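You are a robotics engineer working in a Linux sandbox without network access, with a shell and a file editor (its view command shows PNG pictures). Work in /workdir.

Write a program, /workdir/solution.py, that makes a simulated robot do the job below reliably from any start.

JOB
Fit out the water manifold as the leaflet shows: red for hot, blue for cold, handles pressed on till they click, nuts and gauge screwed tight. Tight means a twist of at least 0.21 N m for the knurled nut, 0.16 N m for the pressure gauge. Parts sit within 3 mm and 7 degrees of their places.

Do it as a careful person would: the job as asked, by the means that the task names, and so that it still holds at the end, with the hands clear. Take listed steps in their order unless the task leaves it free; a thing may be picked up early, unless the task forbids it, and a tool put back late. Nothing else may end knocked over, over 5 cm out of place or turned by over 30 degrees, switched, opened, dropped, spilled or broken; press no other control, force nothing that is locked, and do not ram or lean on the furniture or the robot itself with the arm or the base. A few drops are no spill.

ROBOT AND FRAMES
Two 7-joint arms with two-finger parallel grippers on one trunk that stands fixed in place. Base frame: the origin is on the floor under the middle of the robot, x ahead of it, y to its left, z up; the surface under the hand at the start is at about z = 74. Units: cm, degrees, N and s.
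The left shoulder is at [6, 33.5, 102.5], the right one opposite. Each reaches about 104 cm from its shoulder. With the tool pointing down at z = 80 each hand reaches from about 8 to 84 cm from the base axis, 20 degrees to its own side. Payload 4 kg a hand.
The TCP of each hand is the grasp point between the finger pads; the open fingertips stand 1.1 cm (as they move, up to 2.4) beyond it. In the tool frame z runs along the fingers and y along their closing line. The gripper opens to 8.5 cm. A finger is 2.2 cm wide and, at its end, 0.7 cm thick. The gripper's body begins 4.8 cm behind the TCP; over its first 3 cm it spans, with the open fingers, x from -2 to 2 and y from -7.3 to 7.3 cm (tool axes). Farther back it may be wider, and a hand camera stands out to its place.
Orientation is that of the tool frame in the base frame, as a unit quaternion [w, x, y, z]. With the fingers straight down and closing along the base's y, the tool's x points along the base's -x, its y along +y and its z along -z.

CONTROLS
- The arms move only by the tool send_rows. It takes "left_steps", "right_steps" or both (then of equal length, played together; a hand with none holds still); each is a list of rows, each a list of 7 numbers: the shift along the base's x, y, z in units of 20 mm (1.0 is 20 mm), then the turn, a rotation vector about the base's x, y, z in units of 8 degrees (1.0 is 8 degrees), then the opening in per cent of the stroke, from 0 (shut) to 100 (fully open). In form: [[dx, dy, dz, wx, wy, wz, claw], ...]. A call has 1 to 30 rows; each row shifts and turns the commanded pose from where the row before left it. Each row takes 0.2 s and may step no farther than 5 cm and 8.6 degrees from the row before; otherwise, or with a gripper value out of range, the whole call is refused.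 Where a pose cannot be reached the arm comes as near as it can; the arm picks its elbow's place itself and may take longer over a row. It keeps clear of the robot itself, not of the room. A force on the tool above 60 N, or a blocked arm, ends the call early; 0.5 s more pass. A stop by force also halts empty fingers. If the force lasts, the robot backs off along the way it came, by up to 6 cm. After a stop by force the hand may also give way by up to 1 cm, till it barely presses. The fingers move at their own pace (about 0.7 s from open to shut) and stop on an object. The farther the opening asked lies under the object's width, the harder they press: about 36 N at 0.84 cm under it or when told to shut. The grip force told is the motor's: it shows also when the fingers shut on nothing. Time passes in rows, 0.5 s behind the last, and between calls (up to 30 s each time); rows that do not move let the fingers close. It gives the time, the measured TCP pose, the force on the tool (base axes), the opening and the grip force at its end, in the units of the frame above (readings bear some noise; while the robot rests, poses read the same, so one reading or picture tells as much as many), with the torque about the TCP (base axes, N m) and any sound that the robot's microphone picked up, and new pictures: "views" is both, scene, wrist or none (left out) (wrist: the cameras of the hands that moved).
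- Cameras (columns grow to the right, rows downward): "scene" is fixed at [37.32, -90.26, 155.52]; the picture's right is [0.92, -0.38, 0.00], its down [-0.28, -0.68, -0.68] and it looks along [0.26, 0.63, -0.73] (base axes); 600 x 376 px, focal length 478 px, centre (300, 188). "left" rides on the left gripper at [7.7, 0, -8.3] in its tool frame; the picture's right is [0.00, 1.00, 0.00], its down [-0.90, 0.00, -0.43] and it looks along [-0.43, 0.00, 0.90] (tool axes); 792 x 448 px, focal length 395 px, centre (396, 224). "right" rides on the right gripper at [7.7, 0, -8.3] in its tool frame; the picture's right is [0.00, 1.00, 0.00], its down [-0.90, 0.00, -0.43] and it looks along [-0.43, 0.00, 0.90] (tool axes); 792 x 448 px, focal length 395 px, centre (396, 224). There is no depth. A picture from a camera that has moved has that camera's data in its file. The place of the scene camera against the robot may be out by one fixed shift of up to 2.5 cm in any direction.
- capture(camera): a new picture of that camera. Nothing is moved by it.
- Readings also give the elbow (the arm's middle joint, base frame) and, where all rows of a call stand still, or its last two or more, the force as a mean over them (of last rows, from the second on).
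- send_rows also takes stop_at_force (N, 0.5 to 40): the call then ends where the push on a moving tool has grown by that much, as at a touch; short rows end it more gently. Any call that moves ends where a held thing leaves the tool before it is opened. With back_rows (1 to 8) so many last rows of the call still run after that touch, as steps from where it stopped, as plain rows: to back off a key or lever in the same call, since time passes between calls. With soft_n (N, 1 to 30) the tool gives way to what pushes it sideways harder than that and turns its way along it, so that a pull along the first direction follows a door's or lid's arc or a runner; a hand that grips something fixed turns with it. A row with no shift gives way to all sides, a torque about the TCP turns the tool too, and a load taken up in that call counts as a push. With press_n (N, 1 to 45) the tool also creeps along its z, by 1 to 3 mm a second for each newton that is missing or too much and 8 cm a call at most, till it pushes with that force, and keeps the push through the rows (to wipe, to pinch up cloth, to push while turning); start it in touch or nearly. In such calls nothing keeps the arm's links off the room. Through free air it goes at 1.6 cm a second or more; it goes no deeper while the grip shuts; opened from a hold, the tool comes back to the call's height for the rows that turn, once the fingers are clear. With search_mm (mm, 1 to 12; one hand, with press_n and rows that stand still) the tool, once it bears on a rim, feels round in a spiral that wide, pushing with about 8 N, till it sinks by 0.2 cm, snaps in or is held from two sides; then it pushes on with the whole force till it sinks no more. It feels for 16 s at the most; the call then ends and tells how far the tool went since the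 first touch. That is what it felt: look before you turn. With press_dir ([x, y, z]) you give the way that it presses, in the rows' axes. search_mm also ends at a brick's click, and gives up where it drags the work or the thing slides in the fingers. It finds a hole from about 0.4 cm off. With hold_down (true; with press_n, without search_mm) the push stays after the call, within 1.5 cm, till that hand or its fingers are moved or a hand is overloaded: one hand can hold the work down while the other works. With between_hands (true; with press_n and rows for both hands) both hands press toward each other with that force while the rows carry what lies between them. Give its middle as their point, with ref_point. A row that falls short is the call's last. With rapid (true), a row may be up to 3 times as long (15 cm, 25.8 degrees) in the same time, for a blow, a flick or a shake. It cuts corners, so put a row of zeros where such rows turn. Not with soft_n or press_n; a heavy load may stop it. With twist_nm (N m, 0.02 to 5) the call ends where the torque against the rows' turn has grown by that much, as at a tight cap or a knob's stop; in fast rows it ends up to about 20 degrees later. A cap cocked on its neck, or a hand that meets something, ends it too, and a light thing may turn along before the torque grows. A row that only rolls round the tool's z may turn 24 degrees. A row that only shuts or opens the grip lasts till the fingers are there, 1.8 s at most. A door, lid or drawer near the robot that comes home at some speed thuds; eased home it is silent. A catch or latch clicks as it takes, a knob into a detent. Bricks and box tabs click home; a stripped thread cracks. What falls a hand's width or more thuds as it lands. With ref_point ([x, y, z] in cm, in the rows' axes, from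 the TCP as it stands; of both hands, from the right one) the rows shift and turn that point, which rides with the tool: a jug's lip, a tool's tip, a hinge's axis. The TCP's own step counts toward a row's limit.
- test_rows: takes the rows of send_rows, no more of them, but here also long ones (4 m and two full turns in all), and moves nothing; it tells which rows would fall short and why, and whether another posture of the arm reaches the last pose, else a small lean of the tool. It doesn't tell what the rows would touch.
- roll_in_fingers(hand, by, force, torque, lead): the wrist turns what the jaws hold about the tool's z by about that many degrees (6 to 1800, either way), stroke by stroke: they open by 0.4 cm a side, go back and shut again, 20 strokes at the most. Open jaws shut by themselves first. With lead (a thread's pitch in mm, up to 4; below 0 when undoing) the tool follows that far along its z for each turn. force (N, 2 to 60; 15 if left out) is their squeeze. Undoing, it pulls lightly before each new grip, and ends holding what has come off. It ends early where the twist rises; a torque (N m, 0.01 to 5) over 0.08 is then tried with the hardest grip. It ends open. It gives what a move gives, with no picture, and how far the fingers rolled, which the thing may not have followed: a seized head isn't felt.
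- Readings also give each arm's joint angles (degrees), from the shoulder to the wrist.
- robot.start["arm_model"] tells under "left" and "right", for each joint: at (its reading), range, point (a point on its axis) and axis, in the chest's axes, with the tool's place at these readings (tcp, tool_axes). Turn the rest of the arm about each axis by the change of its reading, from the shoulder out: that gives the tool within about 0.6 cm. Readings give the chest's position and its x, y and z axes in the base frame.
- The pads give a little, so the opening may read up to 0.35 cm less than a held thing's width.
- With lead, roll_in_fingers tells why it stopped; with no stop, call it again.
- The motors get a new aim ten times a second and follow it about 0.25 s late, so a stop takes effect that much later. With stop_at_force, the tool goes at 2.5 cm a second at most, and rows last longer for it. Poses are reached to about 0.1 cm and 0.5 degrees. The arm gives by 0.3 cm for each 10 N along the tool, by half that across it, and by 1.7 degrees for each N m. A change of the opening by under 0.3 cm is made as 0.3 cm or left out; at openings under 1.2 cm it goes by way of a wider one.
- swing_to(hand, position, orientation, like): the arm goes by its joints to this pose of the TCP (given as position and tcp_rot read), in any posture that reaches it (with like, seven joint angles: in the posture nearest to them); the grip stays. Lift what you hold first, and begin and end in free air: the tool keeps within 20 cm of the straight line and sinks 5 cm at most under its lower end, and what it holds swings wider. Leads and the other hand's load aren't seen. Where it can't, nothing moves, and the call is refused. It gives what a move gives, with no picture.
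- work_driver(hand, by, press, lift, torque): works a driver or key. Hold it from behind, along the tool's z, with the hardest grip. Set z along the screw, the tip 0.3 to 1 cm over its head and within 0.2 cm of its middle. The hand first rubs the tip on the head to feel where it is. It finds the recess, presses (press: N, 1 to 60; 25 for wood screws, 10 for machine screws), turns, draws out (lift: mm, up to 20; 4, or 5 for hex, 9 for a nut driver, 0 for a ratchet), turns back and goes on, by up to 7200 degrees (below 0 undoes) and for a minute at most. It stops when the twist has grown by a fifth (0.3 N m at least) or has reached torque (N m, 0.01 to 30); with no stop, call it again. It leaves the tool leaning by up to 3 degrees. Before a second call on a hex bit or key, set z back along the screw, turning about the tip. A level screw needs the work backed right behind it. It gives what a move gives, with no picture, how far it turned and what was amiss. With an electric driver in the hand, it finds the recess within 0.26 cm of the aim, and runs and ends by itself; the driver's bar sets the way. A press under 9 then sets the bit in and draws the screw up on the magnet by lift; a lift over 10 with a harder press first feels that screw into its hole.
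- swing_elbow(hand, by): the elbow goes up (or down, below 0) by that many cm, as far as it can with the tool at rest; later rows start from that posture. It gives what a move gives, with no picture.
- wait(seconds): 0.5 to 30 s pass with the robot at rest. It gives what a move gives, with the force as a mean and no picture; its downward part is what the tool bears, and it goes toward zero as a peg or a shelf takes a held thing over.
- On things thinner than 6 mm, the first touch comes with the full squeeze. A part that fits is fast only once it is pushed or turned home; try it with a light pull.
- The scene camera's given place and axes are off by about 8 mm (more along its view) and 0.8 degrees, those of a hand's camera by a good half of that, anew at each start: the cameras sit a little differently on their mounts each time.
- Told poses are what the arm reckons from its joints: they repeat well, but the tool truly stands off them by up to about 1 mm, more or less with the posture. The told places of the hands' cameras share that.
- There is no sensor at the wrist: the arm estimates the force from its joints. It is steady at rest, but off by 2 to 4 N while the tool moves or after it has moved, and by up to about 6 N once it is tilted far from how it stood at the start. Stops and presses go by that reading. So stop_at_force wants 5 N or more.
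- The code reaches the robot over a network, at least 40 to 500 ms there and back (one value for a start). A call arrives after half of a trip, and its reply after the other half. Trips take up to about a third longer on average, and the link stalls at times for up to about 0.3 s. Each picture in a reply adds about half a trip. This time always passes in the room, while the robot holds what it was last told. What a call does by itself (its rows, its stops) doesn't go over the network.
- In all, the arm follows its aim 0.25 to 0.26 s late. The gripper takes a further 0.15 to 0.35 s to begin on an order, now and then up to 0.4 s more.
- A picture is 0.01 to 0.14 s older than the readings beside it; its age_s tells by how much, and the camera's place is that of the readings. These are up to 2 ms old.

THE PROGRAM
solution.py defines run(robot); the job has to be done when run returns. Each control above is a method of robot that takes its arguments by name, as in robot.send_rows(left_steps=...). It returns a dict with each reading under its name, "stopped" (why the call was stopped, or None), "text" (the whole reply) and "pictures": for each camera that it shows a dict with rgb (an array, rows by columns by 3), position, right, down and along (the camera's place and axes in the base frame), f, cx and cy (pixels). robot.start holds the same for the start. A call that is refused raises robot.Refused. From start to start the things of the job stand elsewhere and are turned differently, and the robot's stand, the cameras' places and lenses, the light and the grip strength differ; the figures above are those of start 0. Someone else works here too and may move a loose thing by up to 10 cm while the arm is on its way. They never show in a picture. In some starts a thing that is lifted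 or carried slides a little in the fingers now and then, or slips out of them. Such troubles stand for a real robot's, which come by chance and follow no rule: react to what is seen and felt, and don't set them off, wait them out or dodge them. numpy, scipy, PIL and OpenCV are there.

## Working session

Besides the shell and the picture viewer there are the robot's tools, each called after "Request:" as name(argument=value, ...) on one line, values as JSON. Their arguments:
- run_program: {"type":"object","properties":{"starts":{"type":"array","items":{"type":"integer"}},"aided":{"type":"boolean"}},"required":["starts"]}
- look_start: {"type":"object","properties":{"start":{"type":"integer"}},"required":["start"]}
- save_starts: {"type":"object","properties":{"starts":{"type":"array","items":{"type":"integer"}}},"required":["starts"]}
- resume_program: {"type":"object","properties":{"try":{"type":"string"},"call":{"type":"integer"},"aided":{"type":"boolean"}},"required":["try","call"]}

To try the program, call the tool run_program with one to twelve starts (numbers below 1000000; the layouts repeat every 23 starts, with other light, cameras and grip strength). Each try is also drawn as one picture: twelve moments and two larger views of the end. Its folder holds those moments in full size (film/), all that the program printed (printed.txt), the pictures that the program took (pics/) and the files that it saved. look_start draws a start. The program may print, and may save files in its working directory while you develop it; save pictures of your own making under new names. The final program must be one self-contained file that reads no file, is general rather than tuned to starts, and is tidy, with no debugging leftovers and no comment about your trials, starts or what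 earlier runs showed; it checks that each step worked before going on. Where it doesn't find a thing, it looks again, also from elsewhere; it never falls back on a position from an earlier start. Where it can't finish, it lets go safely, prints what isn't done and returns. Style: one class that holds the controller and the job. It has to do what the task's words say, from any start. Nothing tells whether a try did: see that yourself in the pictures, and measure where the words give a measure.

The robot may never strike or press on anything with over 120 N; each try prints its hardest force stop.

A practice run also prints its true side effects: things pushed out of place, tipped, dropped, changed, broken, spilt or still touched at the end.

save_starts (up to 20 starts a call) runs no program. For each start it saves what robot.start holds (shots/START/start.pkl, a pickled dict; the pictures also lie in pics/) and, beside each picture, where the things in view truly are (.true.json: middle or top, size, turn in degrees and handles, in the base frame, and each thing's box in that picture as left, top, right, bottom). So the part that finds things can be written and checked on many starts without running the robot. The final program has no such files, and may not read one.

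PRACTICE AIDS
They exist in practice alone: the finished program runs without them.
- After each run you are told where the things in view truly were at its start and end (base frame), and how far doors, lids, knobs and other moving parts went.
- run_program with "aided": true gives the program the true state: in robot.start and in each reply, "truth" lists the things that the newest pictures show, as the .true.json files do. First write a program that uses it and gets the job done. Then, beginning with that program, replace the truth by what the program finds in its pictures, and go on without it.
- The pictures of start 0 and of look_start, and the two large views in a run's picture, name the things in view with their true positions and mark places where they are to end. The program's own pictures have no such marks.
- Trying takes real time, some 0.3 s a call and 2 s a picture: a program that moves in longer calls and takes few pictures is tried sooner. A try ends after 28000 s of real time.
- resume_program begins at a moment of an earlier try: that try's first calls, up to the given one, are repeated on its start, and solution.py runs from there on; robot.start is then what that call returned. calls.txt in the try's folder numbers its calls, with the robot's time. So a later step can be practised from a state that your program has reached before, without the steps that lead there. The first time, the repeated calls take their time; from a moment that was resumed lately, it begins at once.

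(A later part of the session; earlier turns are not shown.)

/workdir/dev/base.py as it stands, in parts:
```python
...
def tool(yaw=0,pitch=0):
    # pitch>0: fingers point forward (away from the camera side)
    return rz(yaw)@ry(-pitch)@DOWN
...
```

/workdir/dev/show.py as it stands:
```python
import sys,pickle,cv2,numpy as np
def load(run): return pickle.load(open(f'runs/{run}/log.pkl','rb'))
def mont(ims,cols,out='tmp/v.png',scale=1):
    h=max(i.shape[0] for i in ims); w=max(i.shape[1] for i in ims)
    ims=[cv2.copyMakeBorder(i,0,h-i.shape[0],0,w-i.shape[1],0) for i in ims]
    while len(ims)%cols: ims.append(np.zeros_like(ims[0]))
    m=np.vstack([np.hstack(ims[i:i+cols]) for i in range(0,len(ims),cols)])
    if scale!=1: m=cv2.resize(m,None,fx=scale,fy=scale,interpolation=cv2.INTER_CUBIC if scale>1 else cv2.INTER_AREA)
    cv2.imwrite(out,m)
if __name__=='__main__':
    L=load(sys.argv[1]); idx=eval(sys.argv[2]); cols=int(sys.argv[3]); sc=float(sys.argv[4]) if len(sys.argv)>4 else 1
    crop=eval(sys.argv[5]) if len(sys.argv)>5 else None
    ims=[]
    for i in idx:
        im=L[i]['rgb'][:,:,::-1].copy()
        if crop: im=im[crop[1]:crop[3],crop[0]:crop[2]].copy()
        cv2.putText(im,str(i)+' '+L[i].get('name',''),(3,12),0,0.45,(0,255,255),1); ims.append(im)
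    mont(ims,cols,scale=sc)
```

Request:
save_starts(starts=[1000,1001,1002,1003,1004,1005,1006,1007,50008,50009,50010,50011])

```text
shots/1000: start.pkl, pics/000_scene.true.json, pics/000_right.true.json, pics/000_left.true.json
shots/1001: start.pkl, pics/000_scene.true.json, pics/000_right.true.json, pics/000_left.true.json
shots/1002: start.pkl, pics/000_scene.true.json, pics/000_right.true.json, pics/000_left.true.json
shots/1003: start.pkl, pics/000_scene.true.json, pics/000_right.true.json, pics/000_left.true.json
shots/1004: start.pkl, pics/000_scene.true.json, pics/000_right.true.json, pics/000_left.true.json
shots/1005: start.pkl, pics/000_scene.true.json, pics/000_right.true.json, pics/000_left.true.json
shots/1006: start.pkl, pics/000_scene.true.json, pics/000_right.true.json, pics/000_left.true.json
shots/1007: start.pkl, pics/000_scene.true.json, pics/000_right.true.json, pics/000_left.true.json
shots/50008: start.pkl, pics/000_scene.true.json, pics/000_right.true.json, pics/000_left.true.json
shots/50009: start.pkl, pics/000_scene.true.json, pics/000_right.true.json, pics/000_left.true.json
shots/50010: start.pkl, pics/000_scene.true.json, pics/000_right.true.json, pics/000_left.true.json
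shots/50011: start.pkl, pics/000_scene.true.json, pics/000_right.true.json, pics/000_left.true.json
```

```bash
cd /workdir; python3 -c "
import pickle,numpy as np,json
from scipy.spatial.transform import Rotation as Rot
np.set_printoptions(suppress=True,precision=3,linewidth=170)
for s in [1000,1000%23,1001,1001%23,1002,1002%23,1003,1004,1005,1006,1007,50008,50009,50010,50011]:
    d=pickle.load(open(f'shots/{s}/start.pkl','rb')); t=json.load(open(f'shots/{s}/pics/000_scene.true.json'))['things']
    p=d['pictures']['right']; q=d['right_tcp_rot']; R=Rot.from_quat([*q[1:],q[0]]).as_matrix()
    A=R.T@np.stack([p['right'],p['down'],p['along']],1)
    print(s,s%23,np.round(d['right_position']),p['f'],R.T@(p['position']-np.array(d['right_position'])),A[:,2],[ (x['name'],x['centre'],x['yaw']) for x in t if 'handle' in x['name']][:1],d['chest position'])
"
```

```text
1000 11 [ 48. -40. 105.] 394.8 [ 7.59   0.101 -8.24 ] [-0.429  0.001  0.903] [('red valve handle', [73.4, -19.5, 74.8], -23.0)] [-0.02, 0.0, 102.49]
11 11 [ 42. -35. 111.] 394.8 [ 7.594  0.051 -8.295] [-0.43  -0.     0.903] [('red valve handle', [73.4, -19.5, 74.8], -23.0)] [-0.02, 0.01, 102.49]
1001 12 [ 45. -44. 110.] 394.8 [ 7.63  0.12 -8.26] [-0.429  0.001  0.903] [('red valve handle', [41.7, -44.3, 74.8], -103.0)] [-0.01, -0.01, 102.48]
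12 12 [ 49. -55. 103.] 394.8 [ 7.66  0.11 -8.26] [-0.43  -0.     0.903] [('red valve handle', [41.7, -44.3, 74.8], -103.0)] [0.01, -0.02, 102.49]
1002 13 [ 45. -31. 107.] 394.8 [ 7.68 -0.19 -8.27] [-0.431  0.     0.902] [('red valve handle', [47.5, -37.0, 74.8], 79.0)] [-0.01, -0.0, 102.49]
13 13 [ 45. -30. 102.] 394.8 [ 7.66  -0.122 -8.26 ] [-0.431  0.001  0.902] [('red valve handle', [47.5, -37.0, 74.8], 79.0)] [0.01, 0.01, 102.47]
1003 14 [ 44. -46. 107.] 394.8 [ 7.6   0.11 -8.25] [-0.431 -0.002  0.902] [('red valve handle', [72.8, -47.6, 74.8], 150.0)] [-0.01, -0.01, 102.49]
1004 15 [ 45. -43. 106.] 394.8 [ 7.573  0.073 -8.275] [-0.429  0.002  0.903] [('red valve handle', [43.9, -40.5, 74.8], -109.0)] [-0.0, -0.01, 102.49]
1005 16 [ 51. -45. 106.] 394.8 [ 7.753 -0.07  -8.286] [-0.43  -0.     0.903] [('red valve handle', [54.1, -40.3, 74.8], -159.0)] [0.01, -0.02, 102.49]
1006 17 [ 54. -41. 101.] 394.8 [ 7.733  0.083 -8.296] [-0.43   0.001  0.903] [('red valve handle', [73.5, -47.1, 74.8], 119.0)] [0.01, -0.0, 102.48]
1007 18 [ 50. -35. 104.] 394.8 [ 7.593 -0.07  -8.275] [-0.431 -0.     0.902] [('red valve handle', [91.2, -41.0, 74.8], -115.0)] [-0.0, 0.0, 102.49]
50008 6 [ 45. -30. 109.] 394.8 [ 7.793 -0.076 -8.296] [-0.428  0.001  0.904] [('red valve handle', [42.4, -28.4, 74.8], -87.0)] [-0.0, 0.0, 102.48]
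50009 7 [ 40. -23. 111.] 394.8 [ 7.763  0.1   -8.266] [-0.43  -0.     0.903] [('red valve handle', [52.7, -29.5, 74.8], 62.0)] [0.02, 0.02, 102.46]
50010 8 [ 43. -40. 108.] 394.8 [ 7.793  0.03  -8.276] [-0.428 -0.001  0.904] [('red valve handle', [42.1, -51.1, 74.8], -73.0)] [0.0, -0.02, 102.48]
50011 9 [ 46. -29. 109.] 394.8 [ 7.573 -0.04  -8.305] [-0.431 -0.001  0.902] [('red valve handle', [56.2, -17.4, 74.8], 64.0)] [0.01, 0.01, 102.49]
```

```bash
cd /workdir; cat > tmp/chroma.py <<'E'
import sys; sys.path.insert(0,'dev')
from show import *
np.set_printoptions(suppress=True,precision=2,linewidth=170)
def chroma(rgb):
    t=np.log(cv2.GaussianBlur(rgb.astype('f4'),(0,0),1.0)+10); return t[...,0]-t[...,1],t[...,2]-t[...,1],t.mean(-1)
ims=[]
for s in list(range(23))+[1000,1001,1002,1003,1004,1005,1006]:
    d=pickle.load(open(f'shots/{s}/start.pkl','rb')); rgb=d['pictures']['right']['rgb']; a,b,l=chroma(rgb)
    g=(a+b<-0.2)&(a<0.0)&(b<0.05)&(b>-0.6)
    ma,mb,ml=np.median(a[g]),np.median(b[g]),np.median(l[g])
    print(s,round(g.mean(),2),np.array([ma,mb,np.exp(ml)]),np.percentile(a[g]-ma,[2,98]),np.percentile(b[g]-mb,[2,98]))
    ims.append(cv2.resize(rgb[:,:,::-1],None,fx=0.4,fy=0.4,interpolation=cv2.INTER_AREA))
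mont(ims,5)
E
python3 tmp/chroma.py
```

```text
0 0.5 [ -0.03  -0.26 111.04] [-0.02  0.03] [-0.02  0.02]
1 0.42 [ -0.04  -0.27 121.52] [-0.02  0.03] [-0.03  0.04]
2 0.41 [ -0.04  -0.26 106.46] [-0.02  0.03] [-0.02  0.05]
3 0.03 [ -0.    -0.28 112.09] [-0.01  0.  ] [-0.01  0.02]
numpy/_core/fromnumeric.py:3860: RuntimeWarning: Mean of empty slice.
  return _methods._mean(a, axis=axis, dtype=dtype,
numpy/_core/_methods.py:144: RuntimeWarning: invalid value encountered in divide
  ret = ret.dtype.type(ret / rcount)
Traceback (most recent call last):
  File "/workdir/tmp/chroma.py", line 11, in <module>
    print(s,round(g.mean(),2),np.array([ma,mb,np.exp(ml)]),np.percentile(a[g]-ma,[2,98]),np.percentile(b[g]-mb,[2,98]))
                                                           ~~~~~~~~~~~~~^^^^^^^^^^^^^^^^
IndexError: index -1 is out of bounds for axis 0 with size 0
```

View /workdir/tmp/v.png

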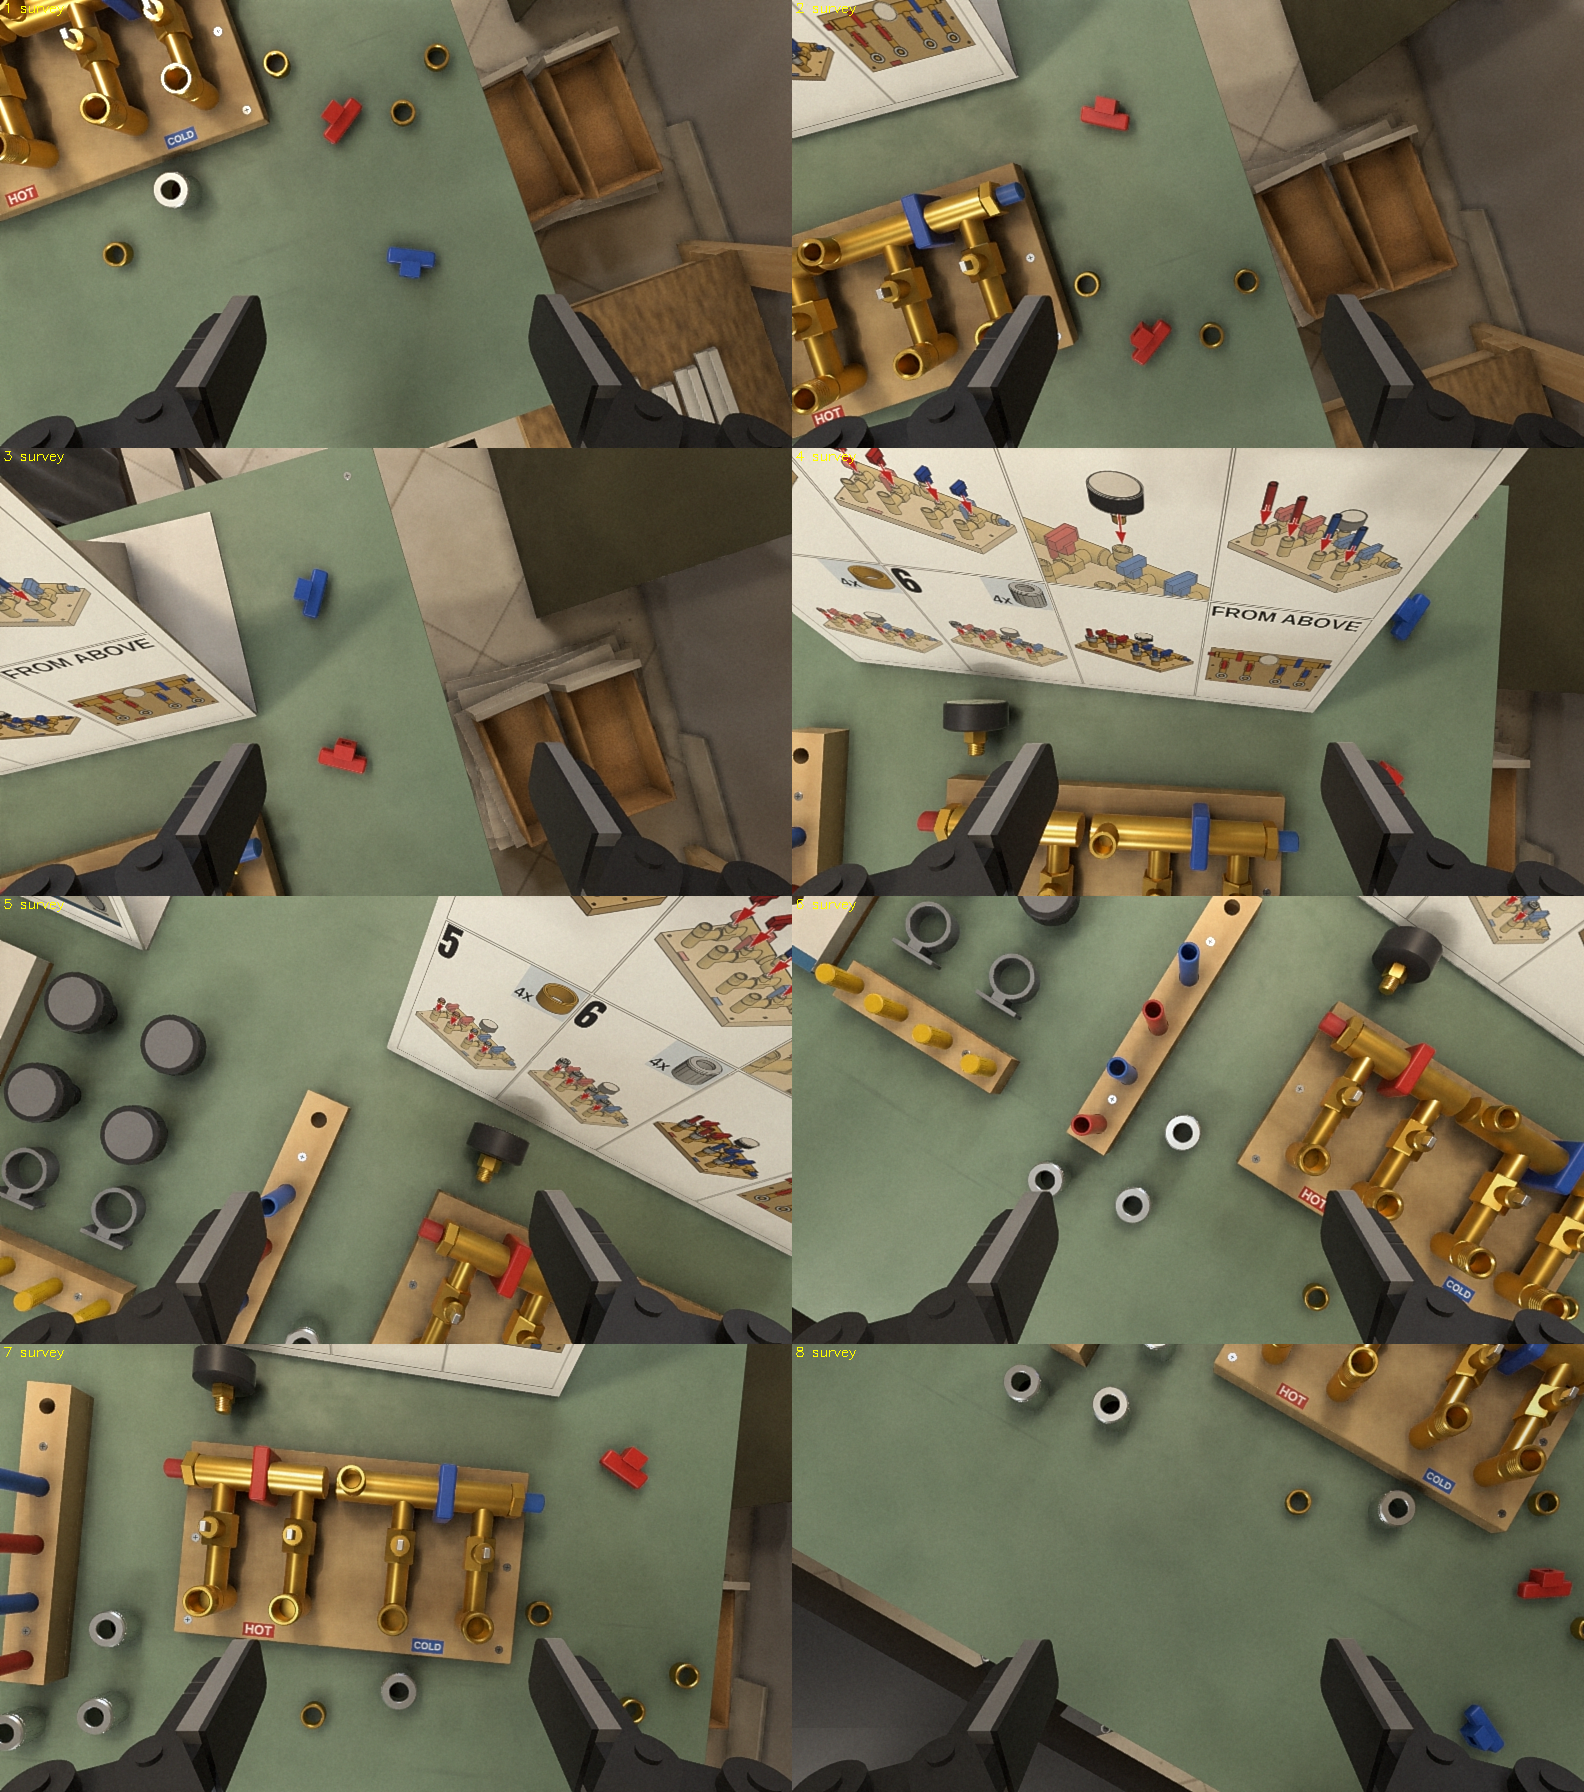

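```bash
cd /workdir; cat > tmp/chroma.py <<'E'
import sys; sys.path.insert(0,'dev')
from show import *
np.set_printoptions(suppress=True,precision=2,linewidth=170)
def chroma(rgb):
    t=np.log(cv2.GaussianBlur(rgb.astype('f4'),(0,0),1.0)+10); return t[...,0]-t[...,1],t[...,2]-t[...,1],t.mean(-1)
ims=[]
for s in list(range(23))+[1000,1001,1002,1003,1004,1005,1006]:
    d=pickle.load(open(f'shots/{s}/start.pkl','rb')); rgb=d['pictures']['right']['rgb']; a,b,l=chroma(rgb)
    H,xe,ye=np.histogram2d(a[:290].ravel(),b[:290].ravel(),100,[[-.5,.5],[-.8,.2]]); H=cv2.GaussianBlur(H,(0,0),1.5); i,j=np.unravel_index(H.argmax(),H.shape)
    ma,mb=xe[i]+.005,ye[j]+.005; g=np.hypot(a-ma,b-mb)<0.08
    print(s,round(g.mean(),2),np.array([ma,mb,np.exp(np.median(l[g]))]),np.percentile(a[g]-ma,[2,98]),np.percentile(b[g]-mb,[2,98]),'finger',np.array([np.median(a[380:400,200:220]),np.median(b[380:400,200:220])]))
    im=rgb[:,:,::-1].copy()
    ims.append(cv2.resize(im,None,fx=0.4,fy=0.4,interpolation=cv2.INTER_AREA))
mont(ims,5)
E
python3 tmp/chroma.py
```

```text
0 0.53 [ -0.03  -0.27 110.85] [-0.02  0.04] [-0.02  0.03] finger [ 0.1  -0.18]
1 0.44 [ -0.03  -0.27 120.98] [-0.02  0.05] [-0.03  0.04] finger [ 0.1  -0.16]
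2 0.42 [ -0.03  -0.26 106.27] [-0.02  0.04] [-0.02  0.04] finger [ 0.09 -0.16]
3 0.44 [  0.01  -0.29 109.93] [-0.01  0.05] [-0.01  0.04] finger [ 0.15 -0.17]
4 0.39 [  0.09  -0.34 101.76] [-0.02  0.05] [-0.03  0.05] finger [ 0.23 -0.26]
5 0.37 [ -0.02  -0.29 118.92] [-0.02  0.05] [-0.02  0.06] finger [ 0.1 -0.2]
6 0.45 [ -0.02  -0.28 103.74] [-0.02  0.05] [-0.02  0.04] finger [ 0.09 -0.18]
7 0.45 [-0.07 -0.27 90.8 ] [-0.02  0.05] [-0.02  0.04] finger [ 0.07 -0.16]
8 0.47 [ -0.02  -0.26 103.42] [-0.02  0.04] [-0.01  0.03] finger [ 0.12 -0.17]
9 0.57 [ -0.06  -0.26 102.26] [-0.02  0.05] [-0.03  0.03] finger [ 0.06 -0.1 ]
10 0.48 [ -0.02  -0.24 112.13] [-0.02  0.04] [-0.01  0.05] finger [ 0.11 -0.15]
11 0.47 [ -0.04  -0.23 107.14] [-0.02  0.05] [-0.03  0.03] finger [ 0.08 -0.14]
12 0.32 [ -0.04  -0.24 124.78] [-0.02  0.05] [-0.03  0.06] finger [ 0.09 -0.15]
13 0.54 [  0.01  -0.29 116.7 ] [-0.02  0.04] [-0.02  0.02] finger [ 0.14 -0.19]
14 0.34 [ -0.08  -0.22 124.41] [-0.02  0.05] [-0.03  0.06] finger [ 0.04 -0.13]
15 0.48 [ -0.03  -0.26 108.32] [-0.02  0.05] [-0.02  0.03] finger [ 0.1  -0.15]
16 0.45 [ -0.03  -0.28 124.48] [-0.02  0.05] [-0.01  0.04] finger [ 0.11 -0.15]
17 0.44 [ -0.04  -0.27 117.14] [-0.02  0.04] [-0.02  0.04] finger [ 0.09 -0.16]
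18 0.45 [ -0.07  -0.24 136.46] [-0.01  0.05] [-0.02  0.05] finger [ 0.06 -0.13]
19 0.46 [ -0.06  -0.21 116.46] [-0.01  0.06] [-0.02  0.04] finger [ 0.09 -0.12]
20 0.51 [ -0.01  -0.28 118.35] [-0.01  0.05] [-0.01  0.04] finger [ 0.13 -0.17]
21 0.52 [ -0.04  -0.31 127.22] [-0.02  0.05] [-0.02  0.04] finger [ 0.09 -0.2 ]
22 0.38 [ -0.04  -0.22 128.87] [-0.02  0.05] [-0.02  0.04] finger [ 0.08 -0.12]
1000 0.45 [-0.03 -0.27 87.45] [-0.02  0.04] [-0.02  0.04] finger [ 0.1  -0.17]
1001 0.41 [ -0.03  -0.27 119.  ] [-0.02  0.05] [-0.02  0.04] finger [ 0.1  -0.17]
1002 0.47 [ -0.08  -0.22 125.69] [-0.02  0.05] [-0.02  0.05] finger [ 0.06 -0.09]
1003 0.43 [ -0.06  -0.22 132.07] [-0.02  0.04] [-0.02  0.06] finger [ 0.08 -0.13]
1004 0.41 [ -0.03  -0.23 114.81] [-0.02  0.05] [-0.03  0.05] finger [ 0.1  -0.14]
1005 0.38 [ -0.11  -0.22 126.12] [-0.02  0.05] [-0.02  0.06] finger [ 0.01 -0.1 ]
1006 0.4 [ -0.02  -0.3  108.29] [-0.02  0.05] [-0.03  0.05] finger [ 0.09 -0.2 ]
```

View /workdir/tmp/v.png

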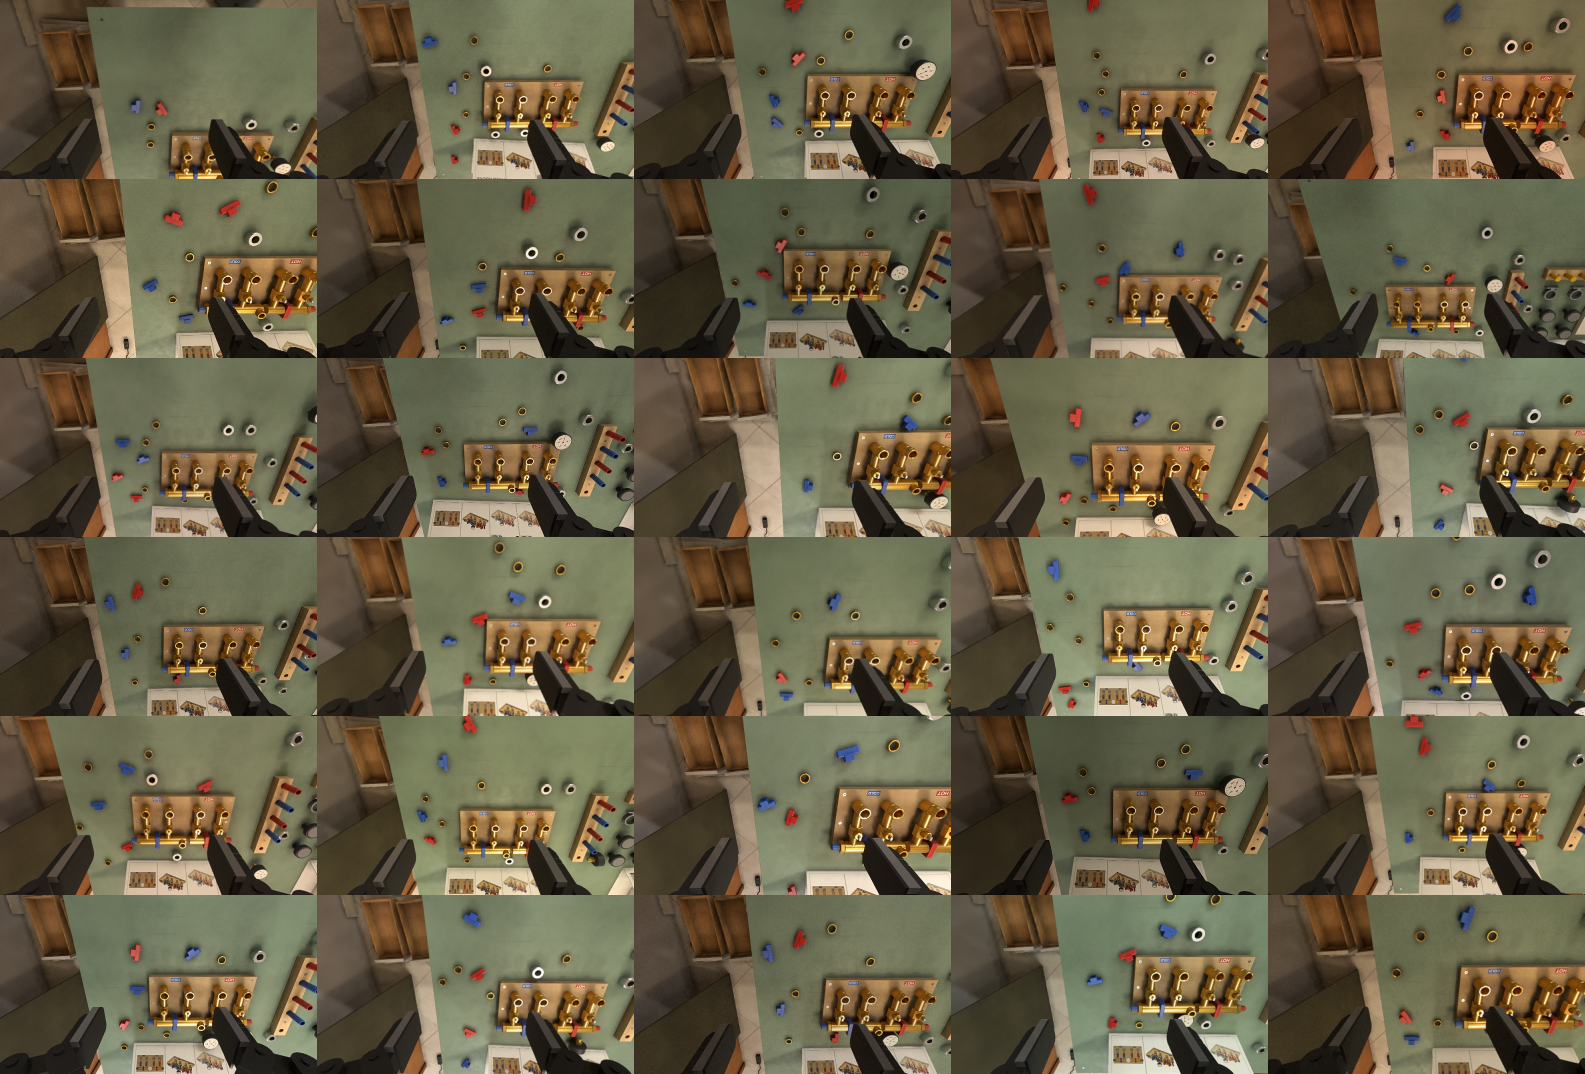

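```bash
cd /workdir; cat > dev/main.py <<'E'
"""Fits out the water manifold as its leaflet shows, with the right arm and its camera.

Lengths are in cm and angles in degrees. A tool pose is a TCP position, a yaw and a pitch: the
fingers always close along a level line, and a positive pitch turns the camera underneath.
"""
from types import SimpleNamespace as Record

import cv2
import numpy as np
from scipy.spatial.transform import Rotation

UP = np.array([0.0, 0.0, 1.0])
TABLE = 74.0
SHOULDER = np.array([6.0, -33.5, 102.5])
UPPER_ARM, FOREARM, WRIST_TO_TCP = 42.1, 31.4, 30.95
EASY_POSTURE = [-9.0, 15.0, 0.0, 90.0, 0.0, 75.0, 0.0]
CAMERA_PLACE = np.array([7.7, 0.0, -8.27])
CAMERA_AXES = np.array([[0.0, -0.9029, -0.4298], [1.0, 0.0, 0.0], [0.0, -0.4298, 0.9029]])

OTHER, GREEN, RED, BLUE, WARM, PALE, DARK = range(7)

# The map of the work area.
CELL = 0.25
MAP_X, MAP_Y = np.meshgrid(np.arange(15, 115, CELL), np.arange(-75, 45, CELL), indexing="ij")

# The manifold's frame: origin on the table between the outlets, x to the header, y along it.
BRANCHES = (10.8, 4.2, -4.2, -10.8)
BOARD_TOP, OUTLET_TOP, STEM_TOP = 1.8, 6.45, 6.87
STEM_X, PORT_X = 5.82, 10.53


def turn(axis, degrees):
    return Rotation.from_euler(axis, degrees, degrees=True).as_matrix()


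def tool_axes(yaw, pitch):
    return turn("z", yaw) @ turn("y", -pitch) @ np.diag([-1.0, 1.0, -1.0])


def wrap(degrees):
    return (degrees + 180) % 360 - 180


def azimuth(vector):
    return np.degrees(np.arctan2(vector[1], vector[0]))


def quaternion(axes):
    return np.roll(Rotation.from_matrix(axes).as_quat(), 1).tolist()


def tip_length(width):
    """How far the fingertips stand beyond the TCP at this opening."""
    return np.interp(width, [0, 2.5, 4, 5.1, 6.5, 7.5, 8.5], [2.4, 2.35, 2.22, 2.05, 1.75, 1.47, 1.1])


def box(x0, x1, y0, y1, z0, z1):
    return np.array([(x, y, z) for x in (x0, x1) for y in (y0, y1) for z in (z0, z1)], float)


def circle(radius, z, x=0.0, y=0.0, count=32):
    angle = np.arange(count) * 2 * np.pi / count
    return np.stack([x + radius * np.cos(angle), y + radius * np.sin(angle), np.full(count, z)], 1)


def cylinder(radius, z0, z1, x=0.0, y=0.0):
    return np.vstack([circle(radius, z0, x, y), circle(radius, z1, x, y)])


def rectangle(x0, x1, y0, y1, z):
    return np.array([(x0, y0, z), (x1, y0, z), (x1, y1, z), (x0, y1, z)], float)


def finger_boxes(width):
    """Both fingers as boxes in the tool frame, from the tips back to the knuckles."""
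    half, tip = width / 2, float(tip_length(width))
    boxes = []
    for side in (1, -1):
        for x, y0, y1, z0, z1 in ((1.1, half, half + 0.7, tip - 0.8, tip),
                                  (1.1, half, half + 1.35, tip - 3.8, tip - 0.8),
                                  (1.4, half + 0.3, half + 2.4, tip - 4.4, tip - 3.4),
                                  (2.0, half + 0.5, half + 3.3, -5.0, tip - 4.2),
                                  (2.0, 0.0, 5.6 + half * 0.4, -9.5, -4.8)):
            boxes.append((-x, x, side * y0, side * y1, z0, z1))
    return boxes


class ManifoldFitter:
    """The right arm's controller and the job that it does."""

    def __init__(self, robot):
        self.robot = robot
        self.reading = robot.start
        self.yaw, self.pitch, self.claw = 180.0, 0.0, 100.0
        self.mount = Record(place=CAMERA_PLACE.copy(), axes=CAMERA_AXES.copy())
        self.table_chroma = None
        self.manifold = None

    # ---------------------------------------------------------------- moving

    @property
    def tcp(self):
        return np.array(self.reading["right_position"], float)

    @property
    def axes(self):
        return Rotation.from_quat(np.roll(self.reading["right_tcp_rot"], -1)).as_matrix()

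    @property
    def width(self):
        return self.reading["right_grip_width"]

    def rows_along(self, path, stride=4.5, sweep=8.0):
        """Rows that lead from where the tool stands through a list of (place, yaw, pitch)."""
        rows, place, axes, yaw, pitch = [], self.tcp, self.axes, self.yaw, self.pitch
        for goal, goal_yaw, goal_pitch in path:
            count = int(max(np.linalg.norm(goal - place) / stride,
                            np.hypot(goal_yaw - yaw, goal_pitch - pitch) / (0.9 * sweep))) + 1
            shift = (goal - place) / count
            for share in np.arange(1, count + 1) / count:
                following = tool_axes(yaw + share * (goal_yaw - yaw), pitch + share * (goal_pitch - pitch))
                swing = Rotation.from_matrix(following @ axes.T).as_rotvec(degrees=True)
                pieces = int(np.linalg.norm(swing) / sweep) + 1
                rows += [[*(shift / pieces / 2).tolist(), *(swing / pieces / 8).tolist(), self.claw]] * pieces
                axes = following
            place, yaw, pitch = goal, goal_yaw, goal_pitch
        return rows

    def still(self, count):
        return [[0.0] * 6 + [self.claw]] * count

    def play(self, rows, views="none", **options):
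        """Sends rows; returns why they were stopped, or None."""
        for first in range(0, len(rows), 30):
            last = first + 30 >= len(rows)
            self.reading = self.robot.send_rows(right_steps=rows[first:first + 30],
                                                views=views if last else "none", **options)
            if self.reading["stopped"]:
                break
        axes = self.axes
        self.yaw += wrap(azimuth(axes[:, 1]) - 90 - self.yaw)
        self.pitch = np.degrees(np.arctan2(axes[2, 0], -axes[2, 2]))
        return self.reading["stopped"]

    def take_easy_posture(self):
        self.reading = self.robot.swing_to(hand="right", position=[45.0, -40.0, 106.0],
                                           orientation=quaternion(tool_axes(180, 0)), like=EASY_POSTURE)
        self.yaw, self.pitch = 180.0, 0.0

    def park_left_arm(self):
        self.reading = self.robot.swing_to(hand="left", position=[32.0, 55.0, 108.0],
                                           orientation=quaternion(tool_axes(0, 0)))

    # ---------------------------------------------------------------- pictures

    def look(self, path=()):
        """Goes along a path, lets the arm settle and takes a picture."""
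        self.play(self.rows_along(path) + self.still(2), views="wrist")
        pictures = self.reading.get("pictures") or self.robot.capture(camera="right")["pictures"]
        return self.make_view(pictures["right"], self.tcp, self.width)

    def make_view(self, picture, tcp, width):
        told = np.stack([picture["right"], picture["down"], picture["along"]], 1)
        view = Record(tcp=tcp, tool=told @ CAMERA_AXES.T, focal=picture["f"], colours=None,
                      middle=np.array([picture["cx"], picture["cy"]], float),
                      tone=np.log(cv2.GaussianBlur(picture["rgb"].astype(np.float32), (0, 0), 0.7) + 15))
        view.open = np.ones(view.tone.shape[:2], np.uint8)
        for bounds in finger_boxes(width):
            self.paint(view.open, self.project(view, tcp + box(*bounds) @ view.tool.T), 0)
        view.open = cv2.erode(view.open, np.ones((7, 7), np.uint8), borderValue=0)
        return view

    def camera(self, view):
        return view.tcp + view.tool @ self.mount.place, view.tool @ self.mount.axes

    def project(self, view, points):
        eye, axes = self.camera(view)
        seen = (points - eye) @ axes
        return view.middle + view.focal * seen[..., :2] / np.maximum(seen[..., 2:], 0.5)

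    @staticmethod
    def paint(image, pixels, value):
        """Fills the convex hull of some pixels."""
        corners = np.round(np.clip(pixels, -1e5, 1e5) * 16).astype(np.int32)
        cv2.fillConvexPoly(image, cv2.convexHull(corners), value, shift=4)

    @staticmethod
    def sample(image, pixels):
        """The image's values at these pixels, 0 outside it."""
        u, v = np.round(pixels[..., 0]).astype(int), np.round(pixels[..., 1]).astype(int)
        inside = (u >= 0) & (u < image.shape[1]) & (v >= 0) & (v < image.shape[0])
        return image[v * inside, u * inside] * inside

    @staticmethod
    def chroma(view):
        tone = cv2.GaussianBlur(view.tone, (0, 0), 0.8)
        return tone[..., 0] - tone[..., 1], tone[..., 2] - tone[..., 1], tone.mean(2)

    def learn_table_colour(self, views):
        """The table's green is the commonest greenish chroma; all colours are judged against it."""
        counts = 0
        for view in views:
            red, blue, _ = self.chroma(view)
            greenish = (view.open > 0) & (red + blue < -0.12)
            counts = counts + np.histogram2d(red[greenish], blue[greenish], 100, [[-0.5, 0.5], [-0.8, 0.2]])[0]
        peak = np.unravel_index(cv2.GaussianBlur(counts, (0, 0), 1.5).argmax(), counts.shape)
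        self.table_chroma = np.array([-0.495, -0.795]) + 0.01 * np.array(peak)

    def colours(self, view):
        """Sorts a picture's pixels into colour classes."""
        if view.colours is None:
            red, blue, light = self.chroma(view)
            table, level = self.table_chroma, np.median(light)
            for span in (0.09, 0.05, 0.04):
                near = (np.hypot(red - table[0], blue - table[1]) < span) & (view.open > 0)
                if near.mean() > 0.03:
                    table, level = (np.median(red[near]), np.median(blue[near])), np.median(light[near])
            red, blue, light = red - table[0], blue - table[1], light - level
            view.colours = np.select(
                [view.open == 0,
                 (red > 0.42) & (blue > -0.12 - 0.1 * red),
                 (blue - red > 0.4) & (blue > 0.25),
                 (red - blue > 0.22) & (red > 0.12),
                 (np.abs(red - 0.01) < 0.075) & (np.abs(blue - 0.01) < 0.075) & (light < 0.35) & (light > -0.85),
                 light < -0.45],
                [OTHER, RED, BLUE, WARM, GREEN, DARK], PALE).astype(np.uint8)
        return view.colours

    def plan_view(self, views, height):
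        """For each colour class, in how many pictures each cell of the map shows it at this height."""
        cells = np.stack([MAP_X, MAP_Y, np.full(MAP_X.shape, TABLE + height)], 2)
        seen = np.stack([self.sample(self.colours(view), self.project(view, cells)) for view in views])
        return np.stack([(seen == colour).sum(0) for colour in range(7)]).astype(np.float32)

    # ---------------------------------------------------------------- the scene

    def survey(self):
        """Pictures of the whole work area, straight down from above."""
        views = []
        for reach, bearing in ((38, -20), (58, -18), (76, -16), (76, 3), (76, 24), (58, 32), (56, 6), (36, 30)):
            eye = SHOULDER + turn("z", bearing) @ [reach, 0, 7.5]
            yaw = 180.0 + bearing
            views.append(self.look([(eye - tool_axes(yaw, -25) @ CAMERA_PLACE, yaw, -25.0)]))
        return views

    def spot_manifold(self, views):
        """The manifold's rough pose: a wood and brass oblong with table all round it."""
        counts = self.plan_view(views, BOARD_TOP)
        total = np.maximum(counts[1:].sum(0), 1)
        warm, green = (counts[WARM] + counts[RED] + counts[BLUE]) / total, counts[GREEN] / total
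        offsets = np.stack(np.meshgrid(*[np.arange(-22, 22.1, CELL)] * 2, indexing="ij"), 2)
        best = (-np.inf,)
        for yaw in np.arange(-30, 30.1, 1.0):
            local = np.abs(offsets @ turn("z", yaw)[:2, :2])
            outside = np.maximum(local[..., 0] - 8.5, local[..., 1] - 15)
            rim, surround = (outside < 0) & (outside > -1.5), (outside > 0) & (outside < 1.5)
            inside = (rim / rim.sum() + (outside < 0) / (outside < 0).sum()) / 2
            score = cv2.filter2D(warm - green, -1, inside) + cv2.filter2D(green - warm, -1, surround / surround.sum())
            cell = np.unravel_index(score.argmax(), score.shape)
            best = max(best, (score[cell], yaw, MAP_X[cell], MAP_Y[cell]))
        score, yaw, x, y = best
        axes = turn("z", yaw)
        return Record(centre=np.array([x, y, TABLE]) - axes @ [5.0, 0, 0], axes=axes, score=score)

    def view_manifold(self):
        """Pictures of the manifold from four sides, which also show how the camera sits on the hand."""
        above = self.manifold.centre + self.manifold.axes @ [5.0, 0.0, 20.0]
        return [self.look([(above, yaw, 0.0)]) for yaw in (280.0, 200.0, 120.0, 40.0)]
E
cat > dev/d1.py <<'E'


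import pickle
class Dbg(ManifoldFitter):
    log=[]
    def make_view(s,picture,tcp,width):
        s.log.append(dict(picture,tcp=tcp,w=width,name='',truth=s.reading.get('truth'),J=s.reading['right_joint angles']))
        return super().make_view(picture,tcp,width)
def run(robot):
    f=Dbg(robot)
    try:
        f.park_left_arm(); print(f.reading['time'],f.reading['left_position'],f.reading['left_joint angles'],f.reading['stopped'])
        f.take_easy_posture(); print(f.reading['time'],f.tcp,f.reading['right_joint angles'],f.reading['stopped'])
        V=f.survey(); f.learn_table_colour(V); f.manifold=f.spot_manifold(V); print(f.manifold.centre,azimuth(f.manifold.axes[:,0]),f.manifold.score)
        f.view_manifold(); print(f.reading['time'],f.reading['right_joint angles'])
    finally: pickle.dump(f.log,open('log.pkl','wb'))
E
cat > dev/off.py <<'E'
import sys; sys.path.insert(0,'dev')
from show import *
import main; from main import *
import time,glob
np.set_printoptions(suppress=True,precision=2,linewidth=170)
PAL=np.array([[0,0,0],[60,140,60],[0,0,255],[255,60,0],[0,170,230],[240,240,240],[70,70,70]],np.uint8)
def fitter(): return ManifoldFitter(Record(start={}))
def views(f,L): return [f.make_view(p,p['tcp'],p['w']) for p in L]
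E
cat > tmp/t1.py <<'E'
exec(open('dev/off.py').read())
ims=[]
for r in ('010_start1','010_start8','010_start14'):
    L=load(r); f=fitter(); V=views(f,L[1:9]); f.learn_table_colour(V); t=time.time(); m=f.spot_manifold(V); print(f.table_chroma,m.centre,azimuth(m.axes[:,0]),m.score,time.time()-t)
    for i in (5,6):
        ims+= [L[1+i]['rgb'][:,:,::-1]*(0.5+0.5*V[i].open[...,None]),PAL[f.colours(V[i])]]
mont([i.astype(np.uint8) for i in ims[:8]],2)
E
python3 tmp/t1.py
```

```text
[-0.03 -0.26] [ 57.25 -23.    74.  ] 0.0 1.5108349 1.0982403755187988
[-0.02 -0.23] [ 68.   -28.25  74.  ] 0.0 1.4183056 1.0614674091339111
[-0.08 -0.22] [ 57.25 -23.25  74.  ] 0.0 1.3996563 1.040689468383789
```

View /workdir/tmp/v.png

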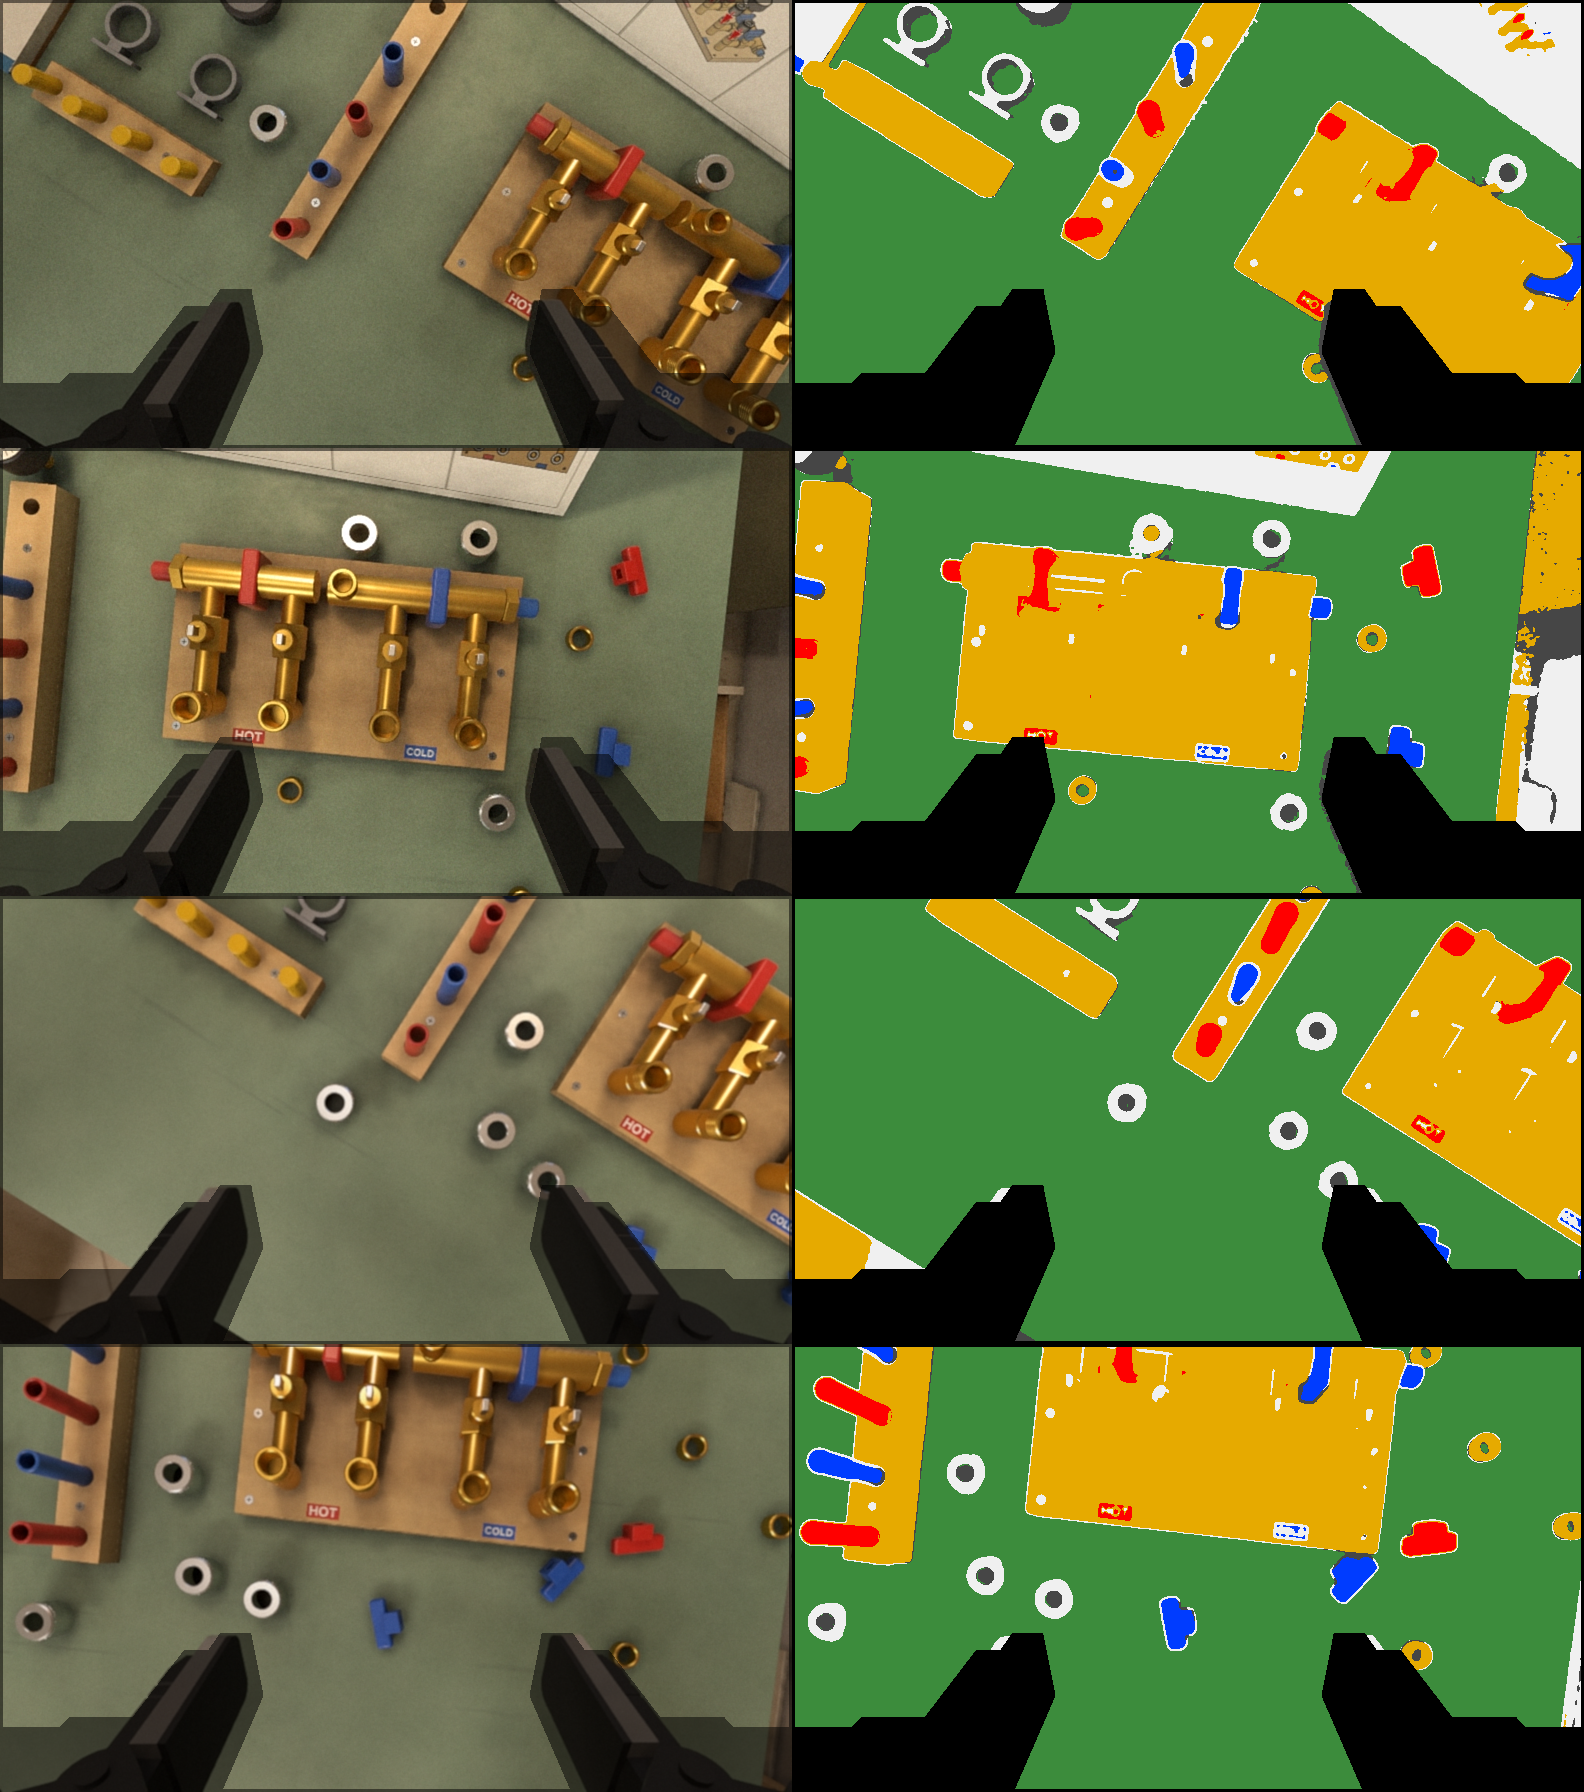

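```bash
cd /workdir; cat dev/main.py dev/d1.py > solution.py
```

```text
(no output)
```

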